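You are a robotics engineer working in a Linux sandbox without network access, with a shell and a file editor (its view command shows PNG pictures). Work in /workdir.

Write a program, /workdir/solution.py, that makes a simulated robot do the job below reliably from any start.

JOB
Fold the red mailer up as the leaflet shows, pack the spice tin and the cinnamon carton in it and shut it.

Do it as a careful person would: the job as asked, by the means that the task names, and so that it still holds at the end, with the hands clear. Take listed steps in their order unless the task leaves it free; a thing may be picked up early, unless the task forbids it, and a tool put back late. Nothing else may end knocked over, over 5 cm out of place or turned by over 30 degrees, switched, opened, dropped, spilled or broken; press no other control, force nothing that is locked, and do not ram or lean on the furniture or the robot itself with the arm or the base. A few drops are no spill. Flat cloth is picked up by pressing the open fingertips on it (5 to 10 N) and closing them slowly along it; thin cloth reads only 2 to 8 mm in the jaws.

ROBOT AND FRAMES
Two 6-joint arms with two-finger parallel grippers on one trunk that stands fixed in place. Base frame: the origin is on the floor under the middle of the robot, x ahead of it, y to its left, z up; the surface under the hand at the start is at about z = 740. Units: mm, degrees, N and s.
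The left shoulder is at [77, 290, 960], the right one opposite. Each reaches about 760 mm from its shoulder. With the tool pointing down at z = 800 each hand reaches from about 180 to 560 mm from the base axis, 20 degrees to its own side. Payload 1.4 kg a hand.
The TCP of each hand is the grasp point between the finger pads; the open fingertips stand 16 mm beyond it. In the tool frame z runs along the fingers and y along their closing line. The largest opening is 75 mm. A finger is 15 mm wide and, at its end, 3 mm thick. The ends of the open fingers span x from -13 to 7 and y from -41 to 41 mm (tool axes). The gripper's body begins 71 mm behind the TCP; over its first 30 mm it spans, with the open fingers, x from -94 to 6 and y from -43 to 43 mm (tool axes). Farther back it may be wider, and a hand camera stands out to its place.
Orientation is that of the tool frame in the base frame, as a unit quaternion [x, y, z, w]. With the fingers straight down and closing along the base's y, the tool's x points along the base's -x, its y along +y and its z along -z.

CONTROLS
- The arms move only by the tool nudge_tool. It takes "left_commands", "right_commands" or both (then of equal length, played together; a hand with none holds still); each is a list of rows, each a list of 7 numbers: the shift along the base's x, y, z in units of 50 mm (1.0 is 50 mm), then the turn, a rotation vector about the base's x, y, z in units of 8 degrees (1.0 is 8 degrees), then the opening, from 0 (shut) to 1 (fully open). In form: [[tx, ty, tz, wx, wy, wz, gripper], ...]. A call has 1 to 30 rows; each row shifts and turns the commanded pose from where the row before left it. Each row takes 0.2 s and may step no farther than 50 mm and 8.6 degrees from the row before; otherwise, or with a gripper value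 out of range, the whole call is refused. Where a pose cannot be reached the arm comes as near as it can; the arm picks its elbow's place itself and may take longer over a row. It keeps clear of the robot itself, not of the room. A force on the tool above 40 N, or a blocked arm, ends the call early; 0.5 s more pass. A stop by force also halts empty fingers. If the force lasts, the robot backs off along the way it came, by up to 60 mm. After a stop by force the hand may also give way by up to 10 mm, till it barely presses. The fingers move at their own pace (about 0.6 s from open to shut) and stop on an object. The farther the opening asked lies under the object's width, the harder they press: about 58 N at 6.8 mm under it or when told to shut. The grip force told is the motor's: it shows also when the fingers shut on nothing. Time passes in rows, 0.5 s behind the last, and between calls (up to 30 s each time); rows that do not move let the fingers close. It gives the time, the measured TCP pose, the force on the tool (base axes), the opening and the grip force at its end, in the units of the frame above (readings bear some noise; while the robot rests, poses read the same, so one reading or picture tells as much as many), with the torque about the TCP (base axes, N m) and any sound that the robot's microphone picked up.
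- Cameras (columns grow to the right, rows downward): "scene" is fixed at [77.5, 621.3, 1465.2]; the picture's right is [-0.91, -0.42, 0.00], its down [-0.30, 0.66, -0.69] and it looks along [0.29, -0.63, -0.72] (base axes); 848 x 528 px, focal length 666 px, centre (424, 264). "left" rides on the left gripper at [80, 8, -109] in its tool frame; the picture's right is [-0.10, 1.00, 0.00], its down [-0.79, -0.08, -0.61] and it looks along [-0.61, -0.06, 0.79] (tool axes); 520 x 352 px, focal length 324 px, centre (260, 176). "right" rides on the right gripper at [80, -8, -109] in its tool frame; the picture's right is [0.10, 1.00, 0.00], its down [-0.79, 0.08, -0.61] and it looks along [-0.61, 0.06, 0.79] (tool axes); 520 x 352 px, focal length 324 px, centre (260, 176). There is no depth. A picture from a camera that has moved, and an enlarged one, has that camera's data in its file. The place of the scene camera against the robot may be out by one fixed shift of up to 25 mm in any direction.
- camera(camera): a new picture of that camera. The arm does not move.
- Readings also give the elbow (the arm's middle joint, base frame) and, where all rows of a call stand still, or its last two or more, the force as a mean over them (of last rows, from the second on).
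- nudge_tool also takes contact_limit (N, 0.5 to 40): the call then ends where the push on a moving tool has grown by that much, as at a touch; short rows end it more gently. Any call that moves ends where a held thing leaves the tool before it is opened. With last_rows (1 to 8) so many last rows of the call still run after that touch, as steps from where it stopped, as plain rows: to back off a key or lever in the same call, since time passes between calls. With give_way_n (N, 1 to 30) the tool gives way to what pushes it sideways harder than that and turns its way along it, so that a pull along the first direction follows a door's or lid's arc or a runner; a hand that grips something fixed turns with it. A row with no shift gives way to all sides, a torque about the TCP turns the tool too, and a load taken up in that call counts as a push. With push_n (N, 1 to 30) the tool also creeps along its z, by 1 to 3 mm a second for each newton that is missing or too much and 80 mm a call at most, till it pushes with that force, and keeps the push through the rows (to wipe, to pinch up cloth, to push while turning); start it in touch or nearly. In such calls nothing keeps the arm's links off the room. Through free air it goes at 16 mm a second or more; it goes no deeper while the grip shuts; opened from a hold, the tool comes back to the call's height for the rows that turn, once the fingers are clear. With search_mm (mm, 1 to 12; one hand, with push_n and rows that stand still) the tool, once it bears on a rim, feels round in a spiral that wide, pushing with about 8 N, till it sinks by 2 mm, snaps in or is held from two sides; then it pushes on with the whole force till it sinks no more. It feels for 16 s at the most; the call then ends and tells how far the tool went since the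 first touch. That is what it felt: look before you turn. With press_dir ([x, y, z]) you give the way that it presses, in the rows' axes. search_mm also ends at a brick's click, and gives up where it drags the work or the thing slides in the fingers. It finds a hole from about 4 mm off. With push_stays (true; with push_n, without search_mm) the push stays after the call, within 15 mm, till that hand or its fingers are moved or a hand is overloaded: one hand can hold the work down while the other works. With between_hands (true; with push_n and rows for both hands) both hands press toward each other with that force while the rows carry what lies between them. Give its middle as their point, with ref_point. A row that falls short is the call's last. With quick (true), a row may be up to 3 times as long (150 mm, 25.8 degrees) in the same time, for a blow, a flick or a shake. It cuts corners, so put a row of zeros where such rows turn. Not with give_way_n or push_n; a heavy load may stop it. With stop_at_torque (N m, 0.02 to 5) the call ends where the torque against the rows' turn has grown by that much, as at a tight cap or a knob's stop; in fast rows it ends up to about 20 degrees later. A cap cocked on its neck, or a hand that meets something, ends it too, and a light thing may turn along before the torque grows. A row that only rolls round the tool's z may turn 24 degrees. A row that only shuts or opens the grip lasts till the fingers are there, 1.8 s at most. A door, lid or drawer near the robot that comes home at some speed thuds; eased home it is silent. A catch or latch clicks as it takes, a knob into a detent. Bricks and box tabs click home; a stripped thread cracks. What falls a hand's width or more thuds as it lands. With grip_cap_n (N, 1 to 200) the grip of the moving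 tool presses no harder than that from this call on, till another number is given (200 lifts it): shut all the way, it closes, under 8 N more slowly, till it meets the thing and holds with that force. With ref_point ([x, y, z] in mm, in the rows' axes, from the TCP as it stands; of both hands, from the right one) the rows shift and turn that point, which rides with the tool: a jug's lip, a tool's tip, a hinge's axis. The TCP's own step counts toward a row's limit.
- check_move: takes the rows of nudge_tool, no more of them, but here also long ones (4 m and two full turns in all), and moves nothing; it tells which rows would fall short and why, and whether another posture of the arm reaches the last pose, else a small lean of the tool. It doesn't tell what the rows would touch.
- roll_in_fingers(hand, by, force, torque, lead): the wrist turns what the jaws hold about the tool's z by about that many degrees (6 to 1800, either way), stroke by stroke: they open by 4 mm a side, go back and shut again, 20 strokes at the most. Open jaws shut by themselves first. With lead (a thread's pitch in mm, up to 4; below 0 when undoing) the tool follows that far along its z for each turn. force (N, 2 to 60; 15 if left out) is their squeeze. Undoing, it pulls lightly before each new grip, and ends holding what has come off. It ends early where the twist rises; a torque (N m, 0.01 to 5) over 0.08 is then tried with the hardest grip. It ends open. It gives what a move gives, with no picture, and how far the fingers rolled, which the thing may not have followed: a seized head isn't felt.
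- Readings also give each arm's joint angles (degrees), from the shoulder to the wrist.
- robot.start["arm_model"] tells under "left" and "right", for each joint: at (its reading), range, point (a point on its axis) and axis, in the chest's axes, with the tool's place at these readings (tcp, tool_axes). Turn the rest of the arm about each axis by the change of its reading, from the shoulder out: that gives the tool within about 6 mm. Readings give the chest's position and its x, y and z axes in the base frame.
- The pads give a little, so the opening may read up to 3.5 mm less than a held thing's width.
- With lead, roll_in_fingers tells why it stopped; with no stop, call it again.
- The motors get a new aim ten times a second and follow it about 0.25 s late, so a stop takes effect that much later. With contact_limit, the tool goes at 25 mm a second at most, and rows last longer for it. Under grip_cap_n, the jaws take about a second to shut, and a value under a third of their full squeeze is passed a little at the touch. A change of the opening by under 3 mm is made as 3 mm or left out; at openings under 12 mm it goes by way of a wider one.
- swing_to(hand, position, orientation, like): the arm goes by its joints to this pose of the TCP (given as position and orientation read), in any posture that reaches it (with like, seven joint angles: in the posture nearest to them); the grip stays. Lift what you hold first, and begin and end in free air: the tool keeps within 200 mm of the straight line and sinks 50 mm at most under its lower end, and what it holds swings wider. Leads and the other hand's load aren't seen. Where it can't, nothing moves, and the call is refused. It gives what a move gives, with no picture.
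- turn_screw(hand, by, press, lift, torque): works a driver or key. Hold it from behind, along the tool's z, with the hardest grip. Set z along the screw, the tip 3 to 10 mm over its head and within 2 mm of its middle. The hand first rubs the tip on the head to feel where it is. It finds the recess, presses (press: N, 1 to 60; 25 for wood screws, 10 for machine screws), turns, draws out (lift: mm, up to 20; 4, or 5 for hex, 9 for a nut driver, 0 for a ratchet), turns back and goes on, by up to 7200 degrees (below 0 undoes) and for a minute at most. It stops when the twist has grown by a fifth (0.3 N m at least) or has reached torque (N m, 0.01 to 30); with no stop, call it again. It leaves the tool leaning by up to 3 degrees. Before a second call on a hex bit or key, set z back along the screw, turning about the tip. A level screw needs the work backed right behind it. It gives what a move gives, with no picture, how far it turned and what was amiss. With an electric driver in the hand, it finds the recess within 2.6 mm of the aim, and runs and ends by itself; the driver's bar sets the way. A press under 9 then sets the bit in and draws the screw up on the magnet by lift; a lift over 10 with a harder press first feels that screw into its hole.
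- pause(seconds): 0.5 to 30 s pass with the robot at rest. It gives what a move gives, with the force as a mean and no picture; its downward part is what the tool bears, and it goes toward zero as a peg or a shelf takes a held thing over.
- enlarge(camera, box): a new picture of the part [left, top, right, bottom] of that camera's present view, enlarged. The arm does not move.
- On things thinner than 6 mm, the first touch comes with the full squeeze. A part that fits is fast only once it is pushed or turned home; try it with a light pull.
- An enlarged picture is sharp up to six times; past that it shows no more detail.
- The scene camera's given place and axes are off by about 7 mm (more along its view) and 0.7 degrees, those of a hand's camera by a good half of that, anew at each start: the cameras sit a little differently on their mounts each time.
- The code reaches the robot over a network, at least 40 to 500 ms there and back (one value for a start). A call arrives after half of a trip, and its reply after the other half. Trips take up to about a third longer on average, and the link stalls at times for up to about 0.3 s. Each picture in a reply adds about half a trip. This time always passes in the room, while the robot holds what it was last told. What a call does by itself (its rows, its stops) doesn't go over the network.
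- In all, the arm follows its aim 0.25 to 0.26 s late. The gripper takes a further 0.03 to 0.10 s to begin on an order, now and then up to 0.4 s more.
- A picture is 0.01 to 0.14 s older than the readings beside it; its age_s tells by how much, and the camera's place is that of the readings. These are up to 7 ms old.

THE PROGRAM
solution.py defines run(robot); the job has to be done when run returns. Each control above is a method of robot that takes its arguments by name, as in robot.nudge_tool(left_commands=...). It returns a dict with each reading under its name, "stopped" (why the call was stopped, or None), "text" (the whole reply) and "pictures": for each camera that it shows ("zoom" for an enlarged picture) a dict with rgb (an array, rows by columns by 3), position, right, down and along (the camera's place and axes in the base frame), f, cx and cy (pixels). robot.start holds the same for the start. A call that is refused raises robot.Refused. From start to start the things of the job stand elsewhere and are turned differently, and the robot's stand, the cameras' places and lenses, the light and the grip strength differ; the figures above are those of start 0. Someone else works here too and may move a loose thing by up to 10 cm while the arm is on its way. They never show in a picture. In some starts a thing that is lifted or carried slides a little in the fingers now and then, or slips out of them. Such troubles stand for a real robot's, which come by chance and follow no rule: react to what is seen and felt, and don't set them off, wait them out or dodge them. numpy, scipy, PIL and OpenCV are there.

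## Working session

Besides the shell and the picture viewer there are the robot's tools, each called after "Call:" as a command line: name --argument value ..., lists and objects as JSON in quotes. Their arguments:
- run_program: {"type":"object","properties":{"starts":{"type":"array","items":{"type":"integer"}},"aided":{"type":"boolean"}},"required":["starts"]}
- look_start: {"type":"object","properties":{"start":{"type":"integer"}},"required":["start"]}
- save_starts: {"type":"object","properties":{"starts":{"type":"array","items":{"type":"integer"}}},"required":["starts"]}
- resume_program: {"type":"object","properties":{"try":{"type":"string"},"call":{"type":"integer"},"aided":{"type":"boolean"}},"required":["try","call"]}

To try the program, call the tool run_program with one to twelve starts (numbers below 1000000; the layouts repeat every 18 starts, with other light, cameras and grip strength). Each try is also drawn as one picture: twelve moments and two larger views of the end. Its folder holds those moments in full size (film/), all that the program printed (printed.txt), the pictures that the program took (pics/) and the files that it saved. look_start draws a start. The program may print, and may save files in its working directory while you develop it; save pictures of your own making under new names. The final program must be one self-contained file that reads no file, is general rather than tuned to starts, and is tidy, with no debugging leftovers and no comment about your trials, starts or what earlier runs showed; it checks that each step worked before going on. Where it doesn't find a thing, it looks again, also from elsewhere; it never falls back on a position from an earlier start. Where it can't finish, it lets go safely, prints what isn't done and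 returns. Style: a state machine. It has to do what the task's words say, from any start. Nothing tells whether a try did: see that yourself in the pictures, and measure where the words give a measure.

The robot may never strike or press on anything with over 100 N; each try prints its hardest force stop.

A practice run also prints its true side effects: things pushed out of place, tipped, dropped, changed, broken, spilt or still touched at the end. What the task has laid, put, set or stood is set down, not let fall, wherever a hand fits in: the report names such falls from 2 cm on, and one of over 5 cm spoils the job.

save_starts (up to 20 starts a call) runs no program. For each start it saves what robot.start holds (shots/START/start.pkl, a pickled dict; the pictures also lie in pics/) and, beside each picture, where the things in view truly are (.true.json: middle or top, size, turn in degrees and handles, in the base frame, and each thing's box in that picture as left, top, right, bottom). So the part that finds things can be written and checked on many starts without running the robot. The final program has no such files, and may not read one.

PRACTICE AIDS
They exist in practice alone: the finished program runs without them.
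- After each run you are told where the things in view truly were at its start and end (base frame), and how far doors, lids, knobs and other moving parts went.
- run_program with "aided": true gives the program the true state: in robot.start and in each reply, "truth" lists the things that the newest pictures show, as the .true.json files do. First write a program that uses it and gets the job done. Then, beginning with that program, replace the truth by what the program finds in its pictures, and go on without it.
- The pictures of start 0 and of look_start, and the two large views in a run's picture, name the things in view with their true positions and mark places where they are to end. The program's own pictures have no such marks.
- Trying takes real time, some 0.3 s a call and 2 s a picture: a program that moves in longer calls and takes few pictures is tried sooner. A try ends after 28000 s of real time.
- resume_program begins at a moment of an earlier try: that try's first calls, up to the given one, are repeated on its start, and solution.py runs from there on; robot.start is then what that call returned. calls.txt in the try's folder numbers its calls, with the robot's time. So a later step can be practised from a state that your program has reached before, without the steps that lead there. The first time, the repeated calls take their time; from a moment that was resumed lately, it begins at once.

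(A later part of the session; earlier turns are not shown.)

```bash
cd /workdir; dev/tr.sh 094_start140 268 305 190; cat src/b_vision.py | sed -n 60,303p
```

```text
268 fold_tuck l:[63 60 133] lag[-4 -2 -1] F[-5 1 0] w2 r:[60 -24 226] lag[0 0 1] F[4 -2 1] w21 [416 -1 742 0] lid=3 TF=14
269 fold_tuck l:[62 59 133] lag[-3 -1 -1] F[-4 3 0] w2 r:[59 -24 223] lag[-7 2 -6] F[-2 -2 2] w31 [416 -1 742 0] carton[451 -12 753 89 0]in[35 -11 13] TF=17
270 fold_tuck l:[62 59 133] lag[-3 -1 -1] F[-5 2 1] w2 r:[58 -24 222] lag[-8 2 -8] F[-2 -3 4] w34 [416 -1 0] LLW=-0 TF=20
271 fold_tuck l:[62 60 133] lag[-3 -2 -1] F[-9 0 1] w2 r:[53 -24 217] lag[-5 1 -7] F[3 -3 6] w37 [416 -1 0] tin[402 6 753 -91 0]in[-14 7 13] TF=30
272 fold_tuck l:[62 59 133] lag[-3 -1 -1] F[-6 2 1] w2 r:[41 -24 200] lag[6 1 3] F[1 -2 4] w39 [416 -1 0] TF=59
273 fold_tuck l:[62 58 133] lag[-3 0 -1] F[-2 0 2] w2 r:[38 -22 183] lag[6 -1 2] F[-3 0 3] w44 [417 -2 742 0] TF=82
274 fold_tuck l:[62 57 133] lag[-3 1 -1] F[1 2 2] w2 r:[41 -23 174] lag[5 -2 -1] F[-4 0 5] w44 [417 -2 0] TF=95
275 fold_tuck l:[62 57 133] lag[-3 1 -1] F[0 0 2] w2 r:[67 -114 303] lag[-10 -1 -2] F[-6 2 -5] w44 [418 -2 742 1] tin[404 5 753 -89 0]in[-14 7 13] TF=47
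276 fold_tuck l:[12 225 163] lag[-2 0 2] F[5 1 1] w50 [418 -3 1]
277 look_at_lid l:[12 150 228] lag[-2 0 2] F[-3 0 -4] w75 r:[10 -150 229] lag[0 0 1] F[4 1 1] w75 [418 -3 1]
fit l203 [408.8 -2. 0.4] f=90 b=90 l=3 t=46 rw=3
fit r178 [409.2 -1. 0.5] f=90 b=90 l=3 t=46 rw=3
--- right_wing @279
280 take_lookouts l:[1 214 160] lag[-1 1 0] F[1 -1 1] w75 r:[2 -214 162] lag[-2 -1 -2] F[0 0 1] w75 [418 -3 1]
281 hold_front r:[-55 -52 35] lag[-4 -6 -9] F[-1 0 5] w2 [424 16 2] carton[458 6 753 92 0]in[34 -11 13] lid=1 tin[409 22 753 -88 0]in[-15 7 13]
282 hold_front r:[-56 -53 34] lag[-3 -5 -8] F[1 1 11] w2 [424 16 2]
283 hold_front r:[-40 -52 35] lag[-19 -6 -9] F[4 1 4] w2 [420 14 744 0 t2] carton[454 4 756 90 2]in[34 -10 16] tin[405 21 755 -90 2]in[-15 7 15]
284 hold_front r:[-44 -54 32] lag[-15 -4 -6] F[2 0 18] w2 [420 14 744 0 t3] carton[454 3 758 90 3]in[34 -11 18]
285 release_front r:[-57 -57 108] lag[-2 -1 -2] F[0 1 -1] w40 [417 12 1] carton[452 1 753 90 0]in[35 -12 13] tin[402 19 753 -90 0]in[-15 7 13]
286 take_lookouts l:[-1 215 158] lag[1 0 2] F[3 0 1] w0 r:[2 -214 162] lag[-2 -1 -2] F[0 0 0] w0 [417 12 1]
fit l95 [408.5 13. 0.2] f=90 b=90 l=2 t=46 rw=3
fit r96 [408.6 12.2 0.4] f=90 b=90 l=2 t=47 rw=3
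289 take_lookouts l:[0 215 160] lag[0 0 0] F[-3 0 -1] w75 r:[2 -216 162] lag[-2 1 -2] F[-3 -1 -2] w75 [417 12 1]
290 hold_front l:[-33 33 59] lag[-26 25 -33] F[-3 2 14] w0 [441 -69 -4] carton[475 -84 753 85 0]in[35 -13 13] LIW=88 tin[427 -60 753 -95 0]in[-15 8 13]
!!! Could not fold the lid's right wing: the front wall is not in the jaws
--- right_wing @290
291 let_go l:[-33 31 61] lag[0 2 -2] F[-4 2 1] w14 [443 -71 -4] LWT=91
292 let_go l:[-35 75 203] lag[-3 -2 3] F[0 -1 -3] w14 [443 -71 -4]
293 let_go r:[3 -216 165] lag[-1 0 -3] F[-4 -1 -1] w75 [443 -71 -4]
294 let_go r:[3 -218 250] lag[-1 0 -2] F[-4 -1 -2] w75 [443 -71 -4]
295 overview l:[-68 127 218] lag[-2 1 1] F[-3 3 -3] w75 r:[-71 -151 219] lag[-1 0 0] F[7 1 1] w75 [443 -71 -4]
fit r152 [435. -71. -4.5] f=90 b=90 l=2 t=46 rw=3
fit l97 [434.7 -69. -4.5] f=90 b=90 l=2 t=46 rw=3
fit s201 [434.9 -68.7 -4.5] f=90 b=90 l=2 t=46 rw=3
--- right_wing @298
299 take_lookouts l:[2 214 161] lag[-2 1 -1] F[1 0 -1] w75 r:[1 -215 162] lag[-1 0 -2] F[0 0 1] w75 [443 -71 -4]
300 hold_front r:[-54 -54 33] lag[-5 -4 -7] F[-2 -2 4] w2 [452 -71 -3] carton[485 -85 753 86 0]in[34 -12 13] tin[436 -61 753 -94 0]in[-17 9 13] TF=66
301 hold_front r:[-55 -54 32] lag[-5 -4 -6] F[-1 -1 9] w2 [452 -71 -3]
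302 hold_front r:[-49 -55 34] lag[-10 -3 -8] F[4 -1 4] w2 [411 -6 0] carton[444 -17 753 89 0]in[33 -11 13] tin[395 3 753 -91 0]in[-16 9 13] TF=56
303 hold_front r:[-51 -56 31] lag[-8 -2 -5] F[-1 -1 20] w2 [411 -6 742 0]
304 release_front r:[-58 -57 108] lag[-1 -1 -2] F[1 0 -2] w40 [411 -6 0] TF=47
305 take_lookouts l:[2 215 160] lag[-2 0 0] F[2 -2 0] w0 r:[-2 -214 162] lag[2 -1 -2] F[-3 0 -2] w0 [411 -6 0]


def rim_samples(spacing=5.0):
    """Points along the panels' rims, in pairs on both faces, with the rim's direction and the panel's number."""
    rows = []
    for number, (_, _, _, outline) in enumerate(PANELS.values()):
        for a, b in zip(outline, np.roll(outline, -1, 0)):
            count = int(np.linalg.norm(b - a) / spacing)
            rows += [(*(a + (b - a) * (i + 0.5) / count), z, *unit(b - a), 0, number)
                     for i in range(count) for z in (0, CARD)]
    rows = np.array(rows)
    return rows[:, :3], rows[:, 3:6], rows[:, 6].astype(int)


def carried_by(name):
    return {name} | carried_by(PANELS[name][0]) if name else set()


RIM, RIM_DIRECTION, RIM_PANEL = rim_samples()
RIM_SENSE = np.sign([cv2.contourArea(np.float32(panel[3]), True) for panel in PANELS.values()])
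RIM_TURNS_WITH = np.array([[crease in carried_by(name) for crease in CREASES] for name in PANELS])[RIM_PANEL]


def outline_points(view, box, angles):
    """The rim points that lie on the mailer's silhouette: their numbers, places, pixels and outward normals."""
    poses = (box @ np.array([*map(panel_poses(angles).get, PANELS)]))[RIM_PANEL]
    points = np.einsum("nij,nj->ni", poses[:, :3, :3], RIM) + poses[:, :3, 3]
    pixels = view.pixel(points)
    along = view.pixel(points + np.einsum("nij,nj->ni", poses[:, :3, :3], RIM_DIRECTION)) - pixels
    normals = along[:, ::-1] * (1, -1) / (np.linalg.norm(along, axis=1)[:, None] + 1e-9)
    probes = pixels[:, None] + normals[:, None] * vec(-4, -2.5, -0.9, 0.9, 2.5, 4)[:, None]
    covered = sample(view.silhouette(folded_slabs(box, angles), 2), 2 * probes) > 0
    outward = covered[:, 1:3].all(1) & ~covered[:, 3:].any(1)
    inward = covered[:, 3:5].all(1) & ~covered[:, :3].any(1)
    normals[inward] *= -1
    outermost = ((pixels - pixels[np.arange(len(pixels)) ^ 1]) * normals).sum(1) >= 0
    in_picture = ((pixels > 5) & (pixels < vec(*view.rgb.shape[1::-1]) - 5)).all(1)
    numbers = np.flatnonzero((outward | inward) & outermost & in_picture)
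    return numbers, points[numbers], pixels[numbers], normals[numbers]


def card_edges(view, pixels, normals, reach):
    """How far along each normal, within its reach, red card gives way to the background; NaN where it doesn't."""
    steps = np.arange(-np.ceil(reach.max()) - 3, np.ceil(reach.max()) + 3.1, 0.5)
    colours = sample(view.rgb, pixels[:, None] + steps[:, None] * normals[:, None])
    green, red = colours[..., 1], redness(colours)
    valid = (red[:, :-12] > 0.22) & (red[:, 12:] < 0.1) & (green[:, 12:] > 1.5 * green[:, :-12] + 15)
    offset = steps[6:-6] / reach[:, None]
    strength = (green[:, 7:-5] - green[:, 5:-7]) * np.exp(-offset ** 2) * (valid & (abs(offset) <= 1))
    rows, window = np.arange(len(pixels))[:, None], strength.argmax(1)[:, None] + np.arange(2, 11)
    weight = np.maximum(green[rows, window + 1] - green[rows, window - 1], 0) ** 2 + 1e-6
    return np.where(strength.max(1) > 2, (weight * steps[window]).sum(1) / weight.sum(1), np.nan)


def fingertip_pixel(view, expected):
    """The apex of the dark fingertip near the expected pixel, or None."""
    corner = np.round(expected - (24, 22)).astype(int)
    patch = cv2.resize(view.rgb[corner[1]:corner[1] + 44, corner[0]:corner[0] + 48, 0], None, fx=4, fy=4)
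    dark, light = np.percentile(patch[-24:], 3), np.percentile(patch[:100], 25)
    count, labels = cv2.connectedComponents((patch < (dark + light) / 2).astype(np.uint8))
    if light < 1.6 * dark + 10 or count < 2:
        return None
    ys, xs = np.nonzero(labels == np.bincount(labels[-1], minlength=count)[1:].argmax() + 1)
    top = ys < ys.min() + 12
    if ys.min() == 0 or not 170 < top.sum() < 380:
        return None
    return corner + (vec(xs[top].mean(), ys[top].mean()) + 0.5) / 4


# ---------------------------------------------------------------- what the robot believes

def turn_twists(points, axes):
    axes = np.radians(axes)
    return np.hstack([np.cross(points, axes), axes])


def frame_twists(T):
    axes = T[:3, :3].T
    return np.vstack([np.hstack([axes, 0 * axes]), turn_twists(T[:3, 3], axes)])


class Belief:
    """One Kalman filter for the joints' offsets, the cameras' mounts, the mailer's pose and its crease angles."""

    JOINTS = {"left": slice(0, 6), "right": slice(6, 12)}
    MOUNT = {"left": slice(12, 18), "right": slice(18, 24), "scene": slice(24, 30)}
    JITTER, BOX, ANGLES = slice(30, 36), slice(36, 42), slice(42, 58)
    APEX = vec(3.4, 39.0, 15.2)

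    def __init__(self, told_mounts):
        self.told_mount = told_mounts
        self.state = np.zeros(58)
        self.cov = np.diag(np.r_[[0.5, 0.8, 1, 1.3, 1.4, 2.2] * 2, [3, 3, 3, 0.3, 0.3, 0.3] * 2,
                                 [13, 13, 13, 0.6, 0.6, 0.6], [0.1] * 28] ** 2)

    def reset(self, where, values, spread):
        where = np.atleast_1d(np.arange(len(self.state))[where])
        self.state[where] = values
        self.cov[where], self.cov[:, where] = 0, 0
        self.cov[where, where] = np.square(spread)

    @property
    def place(self):
        """The mailer's x, y and heading."""
        return self.state[self.BOX][[0, 1, 5]]

    @property
    def box(self):
        x, y, z, roll, pitch, heading = self.state[self.BOX]
        return pose((x, y, TABLE + z), rot(Z, heading) @ rot((roll, pitch, 0), 1.0))

    @property
    def angles(self):
        return dict(zip(CREASES, self.state[self.ANGLES]))

    def expect_place(self, place, shift, turn):
        self.reset(self.BOX, (*place[:2], 0, 0, 0, place[2]), (shift, shift, 0.2, 0.1, 0.1, turn))

    def expect_angle(self, name, angle, spread):
        self.reset(self.ANGLES.start + CREASES.index(name), angle, spread)

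    def true_tool(self, hand, read):
        """Where the tool truly is when the motors read this pose."""
        _, points, axes, _ = arm_posture(hand, read)
        weight = (axes * np.cross(apply(read, (-40, 0, -110)) - points, -Z)).sum(1)
        sag = vec(0, 0.0009, 0.0018, 0.009, 0, 0) * weight + vec(0, 0, 0, 0, 0.35, 0.3) * np.tanh(weight / 11)
        for point, axis, offset in reversed(list(zip(points, axes, self.state[self.JOINTS[hand]] + sag))):
            read = about(point, axis, offset) @ read
        return read

    def reading_for(self, hand, wanted):
        read = wanted
        for _ in range(2):
            read = wanted @ inv(self.true_tool(hand, read)) @ read
        return read

    def aim_view(self, view):
        """Sets the view's camera pose, and gives the twist of the picture's content for each part of the state."""
        twists = np.zeros((len(self.state), 6))
        view.pose = view.told
        if view.camera in HANDS:
            read = view.told @ inv(self.told_mount[view.camera])
            view.pose = self.true_tool(view.camera, read) @ self.told_mount[view.camera]
            twists[self.JOINTS[view.camera]] = -turn_twists(*arm_posture(view.camera, read)[1:3])
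        view.pose = view.pose @ twist(self.state[self.MOUNT[view.camera]]) @ twist(self.state[self.JITTER])
        twists[self.MOUNT[view.camera]] = twists[self.JITTER] = -frame_twists(view.pose)
        return twists

    def sight_fingertips(self, view):
        """The open fingertips show how a hand's camera sits on its mount."""
        mount = self.MOUNT[view.camera]
        for side in (1, -1):
            tip = np.tile(self.APEX * (1, side, 1), (2, 1))
            view.pose = self.told_mount[view.camera] @ twist(self.state[mount])
            expected = view.pixel(tip[0])
            seen = fingertip_pixel(view, expected)
            if seen is None:
                continue
            rates = np.zeros((2, len(self.state)))
            rates[:, mount] = -view.pixel_rates(tip, np.eye(2)) @ frame_twists(view.pose).T
            spread = rates @ self.cov @ rates.T + 0.6 ** 2 * np.eye(2)
            if (seen - expected) @ np.linalg.solve(spread, seen - expected) < 16:
                gain = self.cov @ rates.T @ np.linalg.inv(spread)
                self.state = self.state + gain @ (seen - expected)
                self.cov = self.cov - gain @ rates @ self.cov

    def fit(self, view, guess=None):
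        """Fits the mailer's silhouette to the picture. Gives how many of its edge points agree; a poor fit is dropped."""
        jitter = 0.1 if view.camera == "scene" else 1.0
        self.reset(self.JITTER, 0, jitter * vec(0.9, 0.9, 0.9, 0.2, 0.2, 0.2))
        prior, prior_weight, cov = self.state.copy(), np.linalg.inv(self.cov), self.cov
        if guess is not None:
            self.state[self.BOX][[0, 1, 5]] = guess
        for limit in (30, 24, 18, 11, 7, 4, 3, 3):
            twists, box, poses = self.aim_view(view), self.box, panel_poses(self.angles)
            twists[self.BOX] = frame_twists(box)
            twists[self.BOX][:3, :3] = np.eye(3)
            creases = [(box @ poses[name], name) for name in CREASES]
            twists[self.ANGLES] = turn_twists([apply(T, PANELS[name][1]) for T, name in creases],
                                              [T[:3, :3] @ CREASE_AXIS[name] for T, name in creases])
            numbers, points, pixels, normals = outline_points(view, box, self.angles)
            if len(numbers) < 12:
                self.state = prior
                return 0
            rates = view.pixel_rates(points, normals) @ twists.T
            rates[:, self.ANGLES] *= RIM_TURNS_WITH[numbers]
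            reach = np.clip(3 * np.sqrt(((rates @ self.cov) * rates).sum(1)), 3, limit)
            miss = card_edges(view, pixels, normals, reach)
            found = ~np.isnan(miss)
            rates, miss, scale = rates[found], miss[found], reach[found] / 4
            step = np.zeros(len(prior))
            for _ in range(4):
                weight = 0.4 / (scale ** 2 + (miss - rates @ step) ** 2)
                cov = np.linalg.inv(prior_weight + rates.T @ (rates * weight[:, None]))
                step = cov @ (rates.T @ (weight * miss) - prior_weight @ (self.state - prior))
            self.state = self.state + step
        in_sight = (sample(view.card, pixels[:, None] + normals[:, None] * vec(-4, 4)[:, None]) != 0).all(1)
        close = int((abs(miss) < 1.5).sum())
        if close > max(0.55 * in_sight.sum(), 12):
            self.cov = cov
        else:
            self.state, close = prior, 0
        self.aim_view(view)
        return close

    def agreement(self, views, angles):
        """Red pixels less background pixels that the mailer would cover if it were folded by these angles."""
        return sum(float((view.card * view.silhouette(folded_slabs(self.box, angles))).sum()) for view in views)

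    def scan_angle(self, views, name, candidates):
        """Takes the crease's angle that explains the pictures best. With an outer wall goes the curl of the flap beyond it."""
        names, shapes = [name], candidates[:, None]
        if name.endswith("outer"):
            names = side_flap(name.split()[0])
            shapes = np.array([(angle, curl, curl) for angle in candidates for curl in range(0, 91, 6)])
        scores = np.array([self.agreement(views, {**self.angles, **dict(zip(names, shape))}) for shape in shapes])
        near_best = shapes[scores > scores.max() - 40]
        best = near_best[abs(near_best - [*map(self.angles.get, names)]).sum(1).argmin()]
        for crease, angle, span in zip(names, best, np.ptp(near_best, axis=0)):
            self.expect_angle(crease, angle, 3 + span / 3)

    def search_place(self, views, middle, shift, turn):
        """The place, within this shift and turn of the middle, where the mailer as folded explains the pictures best."""
        poses = np.array([*map(panel_poses(self.angles).get, PANELS)])[RIM_PANEL[::10]]
        outward = np.cross(RIM_DIRECTION[::10], Z) * RIM_SENSE[RIM_PANEL[::10], None]
        inner, outer = (np.einsum("nij,nj->ni", poses[:, :3, :3], RIM[::10] + margin * outward) + poses[:, :3, 3]
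                        for margin in (-7, 9))
        maps = [cv2.GaussianBlur(view.card, (0, 0), 1.5) for view in views]
        for view in views:
            self.aim_view(view)
        for step, step_turn in ((14, 6), (4, 2)):
            offsets = np.arange(-shift, shift + 1, step)
            spots = np.array([(middle[0] + a, middle[1] + b, TABLE) for a in offsets for b in offsets])
            best = (-np.inf, middle)
            for heading in middle[2] + np.arange(-turn, turn + 1, step_turn):
                box, score = pose((*middle[:2], TABLE), rot(Z, heading)), 0
                for view, image in zip(views, maps):
                    free = ~view.covers(folded_slabs(box, self.angles), apply(box, outer))
                    for points, sign in ((inner, 1), (outer[free], -1)):
                        seen = sign * sample(image, view.pixel(spots[:, None] + points @ box[:3, :3].T))
                        score = score + np.minimum(seen, 0.3 * seen).sum(1)
                best = max(best, (score.max(), (*spots[score.argmax(), :2], heading)))
            middle, shift, turn = best[1], 16, 6
        return vec(*middle)
```

```bash
cd /workdir; grep -o "L[LR]W=[-0-9]*\|lid=[-0-9]*\|BW=[-0-9]*\|^ *[0-9]* " runs/094_start148/trace.txt | tr -d '\n' | sed 's/  */ /g' | grep -o "[0-9]* \(L[LR]W\|lid\|BW\)=[^ ]*" | awk '$1>95 && $1<350' | tr '\n' ';'; ls runs/094_start148/pics | awk -F_ '$1>=214 && $1<=226'; ls runs/094_start148/*.jpg | awk -F_ '$3>=200 && $3<=230'
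```

```text
98 BW=76LLW=1;135 BW=67136;149 BW=63lid=2150;151 BW=66152;157 BW=90158;163 BW=86164;176 BW=88177;215 BW=89216;222 lid=7223;228 lid=2;348 lid=0349;runs/094_start148/fit_202_left.jpg
runs/094_start148/fit_202_right.jpg
runs/094_start148/fit_206_right.jpg
runs/094_start148/fit_220_left.jpg
runs/094_start148/fit_224_right.jpg
runs/094_start148/fit_228_left.jpg
```

```bash
cd /workdir; python3 -c "
import cv2,numpy as np
ims=[cv2.imread('runs/094_start148/fit_%s.jpg'%n) for n in ('206_right','220_left','224_right','228_left')]
cv2.imwrite('/tmp/v.png',np.vstack([np.hstack(ims[:2]),np.hstack(ims[2:])]))"; grep -n "LLW\|LRW" runs/094_start148/trace.txt | cut -c1-220 | tail -12
```

```text
90: 64 117.1 raise_back l:[171  73  84] lag[ -2 -10  13] F[ 5  1 -4] w75 [357 34 741 12 t0] BW=14 LLW=36 lid=7
91: 65 121.0 raise_back l:[ 45  73 156] lag[-11 -10   2] F[4 2 0] w75 [357 34 741 12 t0] BW=80 LLW=28
92: 66 123.6 raise_back l:[160 147 112] lag[ 0  1 -5] F[-4 -1  1] w75 [357 34 741 12 t0] BW=35 LLW=17 lid=1
112: 79 154.1 swing_lid l:[ 26  56 112] lag[-12   2 -10] F[9 2 3] w0 r:[ -5 -71   1] lag[-2  3  3] F[-2 -1 14] w0 [427 -2 741 -3 t0] BW=121 LLW=19 lid=-4 TF=-9
137: 98 213.8 lean_back l:[ 90 108 118] lag[2 0 0] F[ 8  1 -1] w74 [426 -1 742 -3 t0] BW=76 LLW=1
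555:397 773.1 fold_tuck l:[ 59  59 133] lag[ 0 -1 -1] F[-2  2  0] w2 r:[ 57 -21 221] lag[-9 -1 -6] F[-1 -2  2] w32 [394 -1 741 -1 t0] LLW=2
562:404 786.9 fold_tuck l:[  8 224 163] lag[2 1 2] F[5 1 0] w50 [395 -3 741 0 t0] LLW=5
596:430 847.8 fold_wing l:[ 58 122 114] lag[1 1 2] F[ 6  2 -1] w25 [392 0 741 1 t0] LLW=33
597:431 849.4 fold_wing l:[ 44  94 114] lag[8 6 2] F[2 3 0] w51 [392 0 741 1 t0] LLW=87
598:432 850.9 fold_wing l:[ 47  65 117] lag[ 1  3 -1] F[ 3  2 -1] w47 [392 0 741 1 t0] LLW=125 TF=68
599:433 853.0 fold_wing l:[ 58  50 114] lag[-3 -1  2] F[0 2 0] w13 [392 0 741 1 t0] LIW=90 LLW=167
601:435 862.5 fold_wing l:[  8 224 163] lag[2 1 2] F[ 0  1 -1] w74 [391 1 741 2 t0] carton[425  -8 753 -87   0]in[ 34 -10  13] LLW=97 RWT=90 tin[376 -11 753  92   0]in[-15 -11  13]
```

View /tmp/v.png

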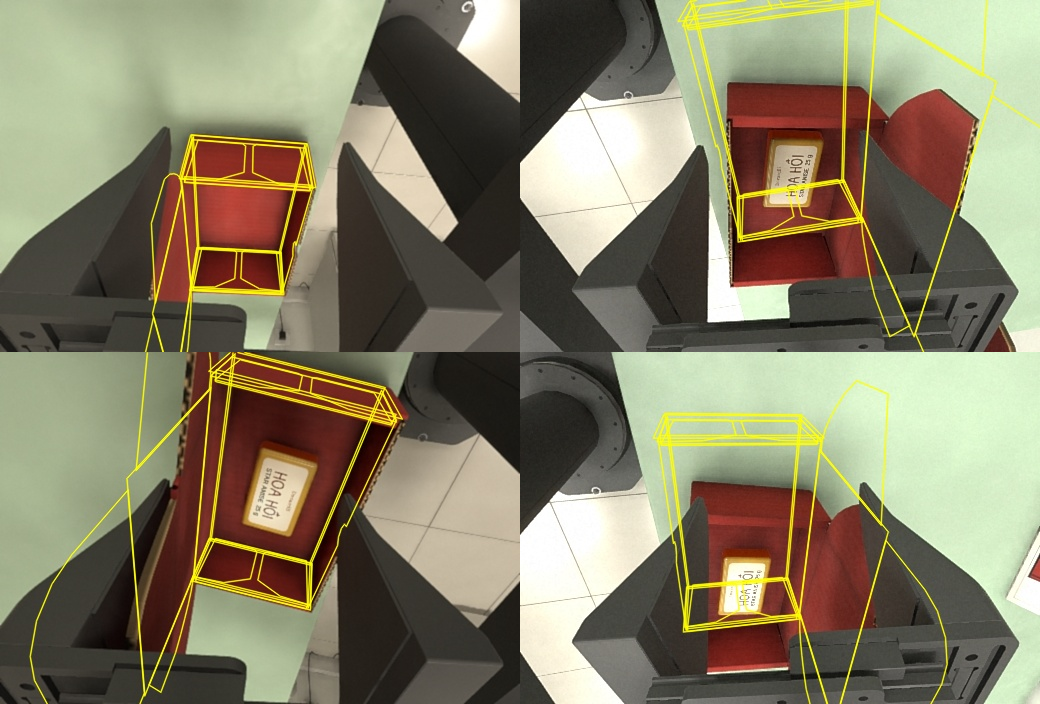

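```bash
cd /workdir; for r in runs/094_start*; do awk -v r=$r '/--- right_wing/{p=1} /--- lower_lid/{p=0} p && /hold_front/' $r/trace.txt | sed 's/  */ /g; s/carton.*tin[^ ]*//' | cut -c1-120 | sed "s|^|${r#runs/094_start} |" | grep -v "F\[.* \(1[3-9]\|2[0-9]\)\] w2"; done | head -50; echo; for r in runs/09[24]_start*; do grep -A1 "close_look [lr]:\[ *-\?[0-9] *-\?2[01][0-9]" $r/trace.txt | grep -o "fit [lr][0-9]*" | sed 's/fit .//' | tr '\n' ' '; echo; done
```

```text
127 284 584.7 hold_front r:[-57 -60 30] lag[-2 2 -4] F[-2 0 1] w2 [420 -11 742 -1 t0]  2 753 -94 0]in[-16 13 13]
127 285 585.5 hold_front r:[-57 -60 29] lag[-2 2 -3] F[ 0 -1 8] w2 [420 -11 741 -1 t0] 
127 286 586.8 hold_front r:[-49 -59 30] lag[-10 1 -4] F[4 0 2] w2 [402 -6 742 -2 t1]  6 753 -95 1]in[-15 11 13]
127 293 598.6 hold_front l:[-57 56 28] lag[-2 2 -2] F[-1 0 2] w2 [408 -7 742 -3 t0]  7 753 -96 0]in[-17 13 13]
127 294 599.5 hold_front l:[-57 56 27] lag[-2 2 -1] F[-3 1 5] w2 [408 -7 741 -3 t0] 
127 295 600.5 hold_front l:[-47 53 29] lag[-12 5 -3] F[ 4 -1 1] w2 [409 -6 743 -2 t1] carton[438 -17 755 -96 1]in[ 29 -10 15
127 310 636.3 hold_front r:[-57 -59 29] lag[-2 1 -3] F[0 0 2] w2 [412 -4 743 -1 t1]  9 754 -94 1]in[-17 13 14]
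127 311 637.2 hold_front r:[-57 -59 26] lag[-2 1 0] F[-1 -1 5] w2 [412 -4 741 -1 t0] lid=-3
127 312 638.2 hold_front r:[-52 -60 27] lag[-7 2 -1] F[3 1 0] w2 [399 -7 741 -1 t0]  6 753 -94 0]in[-17 13 13]
128 286 673.5 hold_front l:[-54 52 30] lag[-5 6 -4] F[0 0 4] w2 [423 -8 741 -2 t0]  16 753 84 0]in[-17 23 13]
128 287 674.4 hold_front l:[-55 52 29] lag[-4 6 -3] F[0 1 9] w2 [423 -8 742 -2 t0] 
128 288 675.8 hold_front l:[-43 54 30] lag[-16 4 -4] F[ 4 -1 3] w2 [414 -9 743 0 t1]  14 754 86 1]in[-17 23 14]
128 295 688.9 hold_front l:[-56 57 28] lag[-3 1 -2] F[-2 1 2] w2 [419 -9 741 -1 t0]  15 753 85 0]in[-17 24 13]
128 296 689.9 hold_front l:[-57 57 27] lag[-2 1 -1] F[2 0 6] w2 [419 -9 741 -1 t0] 
128 297 691.3 hold_front l:[-46 54 28] lag[-13 4 -2] F[ 5 -3 2] w2 [409 -4 743 -1 t1]  19 754 85 1]in[-17 23 14]
128 312 729.2 hold_front r:[-54 -54 32] lag[-5 -4 -6] F[0 0 2] w2 [418 -4 741 0 t0]  19 753 86 0]in[-18 23 13]
128 313 730.2 hold_front r:[-54 -54 32] lag[-5 -4 -6] F[ 0 -1 6] w2 [418 -4 741 0 t0] 
128 314 731.4 hold_front r:[-43 -54 32] lag[-16 -4 -6] F[4 0 2] w2 [413 -5 743 -1 t1]  18 754 85 1]in[-18 23 14]
131 275 644.4 hold_front l:[-55 59 30] lag[-4 -1 -4] F[-1 1 4] w2 [406 -9 741 -1 t0]  -8 753 -91 0]in[-13 1 13]
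131 276 645.5 hold_front l:[-55 59 30] lag[-4 -1 -4] F[0 1 9] w2 [406 -10 741 -1 t0] 
131 277 646.8 hold_front l:[-46 56 30] lag[-13 2 -4] F[ 4 -2 3] w2 [404 -5 743 1 t1]  -4 754 -89 1]in[-13 1 14]
131 292 686.5 hold_front r:[-56 -55 31] lag[-3 -3 -5] F[-1 0 1] w2 [413 -1 742 3 t1]  -2 754 -87 1]in[-14 0 14]
131 293 687.6 hold_front r:[-56 -56 29] lag[-3 -2 -3] F[3 2 6] w2 [413 -1 741 3 t0] 
131 294 688.9 hold_front r:[-50 -57 30] lag[-9 -1 -4] F[5 1 2] w2 [405 -1 742 1 t0]  -1 753 -89 0]in[-14 0 13]
132 282 572.5 hold_front l:[-56 56 28] lag[-3 2 -2] F[-1 0 2] w2 [399 0 742 1 t0]  2 753 91 0]in[-14 2 13]
132 297 608.3 hold_front r:[-56 -54 33] lag[-3 -4 -7] F[ 0 -1 4] w2 [407 -1 741 1 t0]  1 753 90 0]in[-15 2 13]
132 298 609.1 hold_front r:[-56 -54 32] lag[-3 -4 -6] F[1 0 8] w2 [407 -1 741 1 t0] 
132 299 610.0 hold_front r:[-45 -53 33] lag[-14 -5 -7] F[5 1 2] w2 [407 -2 744 0 t2]  0 755 90 2]in[-15 2 15]
137 266 614.3 hold_front l:[-54 54 29] lag[-5 4 -3] F[-1 -1 2] w2 [414 0 742 -1 t1]  7 754 89 1]in[-14 7 14]
137 267 615.2 hold_front l:[-54 55 28] lag[-5 3 -2] F[0 1 6] w2 [414 0 741 -1 t0] 
137 268 616.6 hold_front l:[-45 57 28] lag[-14 1 -2] F[4 0 3] w2 [405 0 741 -1 t0]  7 753 89 0]in[-14 7 13]
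137 283 656.1 hold_front r:[-57 -55 33] lag[-2 -3 -7] F[-1 -1 2] w2 [407 -1 742 -1 t1]  6 754 90 1]in[-14 7 14]
137 284 657.1 hold_front r:[-57 -56 31] lag[-2 -2 -5] F[-3 -3 8] w2 [407 -1 741 -1 t0] lid=-2
137 285 658.6 hold_front r:[-46 -53 32] lag[-13 -5 -6] F[5 2 3] w2 [403 -2 744 -1 t1]  5 755 90 1]in[-14 7 15]
140 281 579.0 hold_front r:[-55 -52 35] lag[-4 -6 -9] F[-1 0 5] w2 [424 16 741 2 t0]  22 753 -88 0]in[-15 7 13]
140 282 579.8 hold_front r:[-56 -53 34] lag[-3 -5 -8] F[ 1 1 11] w2 [424 16 741 2 t0] 
140 283 581.1 hold_front r:[-40 -52 35] lag[-19 -6 -9] F[4 1 4] w2 [420 14 744 0 t2]  21 755 -90 2]in[-15 7 15]
140 290 592.4 hold_front l:[-33 33 59] lag[-26 25 -33] F[-3 2 14] w0 [441 -69 741 -4 t0]  -60 753 -95 0]in[-15 8 13]
140 300 612.0 hold_front r:[-54 -54 33] lag[-5 -4 -7] F[-2 -2 4] w2 [452 -71 741 -3 t0]  -61 753 -94 0]in[-17 9 13] TF=66
140 301 612.7 hold_front r:[-55 -54 32] lag[-5 -4 -6] F[-1 -1 9] w2 [452 -71 741 -3 t0] 
140 302 614.9 hold_front r:[-49 -55 34] lag[-10 -3 -8] F[ 4 -1 4] w2 [411 -6 741 0 t0]  3 753 -91 0]in[-16 9 13] TF=56
140 309 626.4 hold_front l:[-53 55 31] lag[-6 3 -5] F[-2 0 4] w2 [419 -10 741 -1 t0]  0 753 -92 0]in[-17 10 13]
140 310 627.1 hold_front l:[-54 55 30] lag[-5 3 -4] F[-4 3 8] w2 [419 -10 741 -1 t0] 
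140 311 628.1 hold_front l:[-44 54 31] lag[-15 4 -5] F[ 4 -2 3] w2 [414 -5 743 -1 t1]  4 754 -91 1]in[-17 9 14]
140 326 663.6 hold_front r:[-54 -54 36] lag[ -5 -4 -10] F[ 0 -1 3] w2 [425 -3 741 2 t0]  5 753 -89 0]in[-18 9 13]
140 327 664.6 hold_front r:[-54 -55 35] lag[-5 -3 -9] F[-2 -1 9] w2 [425 -3 741 2 t0] 
140 328 665.7 hold_front r:[-39 -54 37] lag[-20 -4 -11] F[5 0 4] w2 [422 -3 744 0 t2]  6 755 -90 2]in[-17 9 15]
142 308 641.8 hold_front l:[-53 57 31] lag[-6 1 -5] F[-1 0 4] w2 [408 0 741 0 t0]  19 753 90 0]in[-15 19 13]
142 323 676.4 hold_front r:[-57 -56 30] lag[-2 -2 -4] F[-1 -1 2] w2 [410 -1 743 0 t1]  17 754 90 1]in[-14 18 14]
142 324 677.2 hold_front r:[-57 -57 28] lag[-2 -1 -2] F[1 0 7] w2 [410 -1 741 0 t0] lid=-4

103 88 86 84 85 

91 90 92 91 91 
83 86 92 86 87 
88 87 85 84 87 
85 87 89 84 88 
86 88 86 87 84 
80 84 85 91 88 
80 80 77 78 77 
83 86 90 86 91 
87 89 89 92 84 
98 90 96 95 97 96 
92 93 93 92 92 
88 85 90 84 86 

0 0 89 90 89 
92 91 93 89 93 
84 87 87 87 87 
83 74 77 79 76 
91 90 90 78 92 87 
106 91 88 87 96 
87 87 76 91 90 91 
0 65 0 0 0 0 0 0 0 0 0 0 0 0 0 0 0 0 0 0 0 0 0 71 81 92 
88 87 89 89 86 
```

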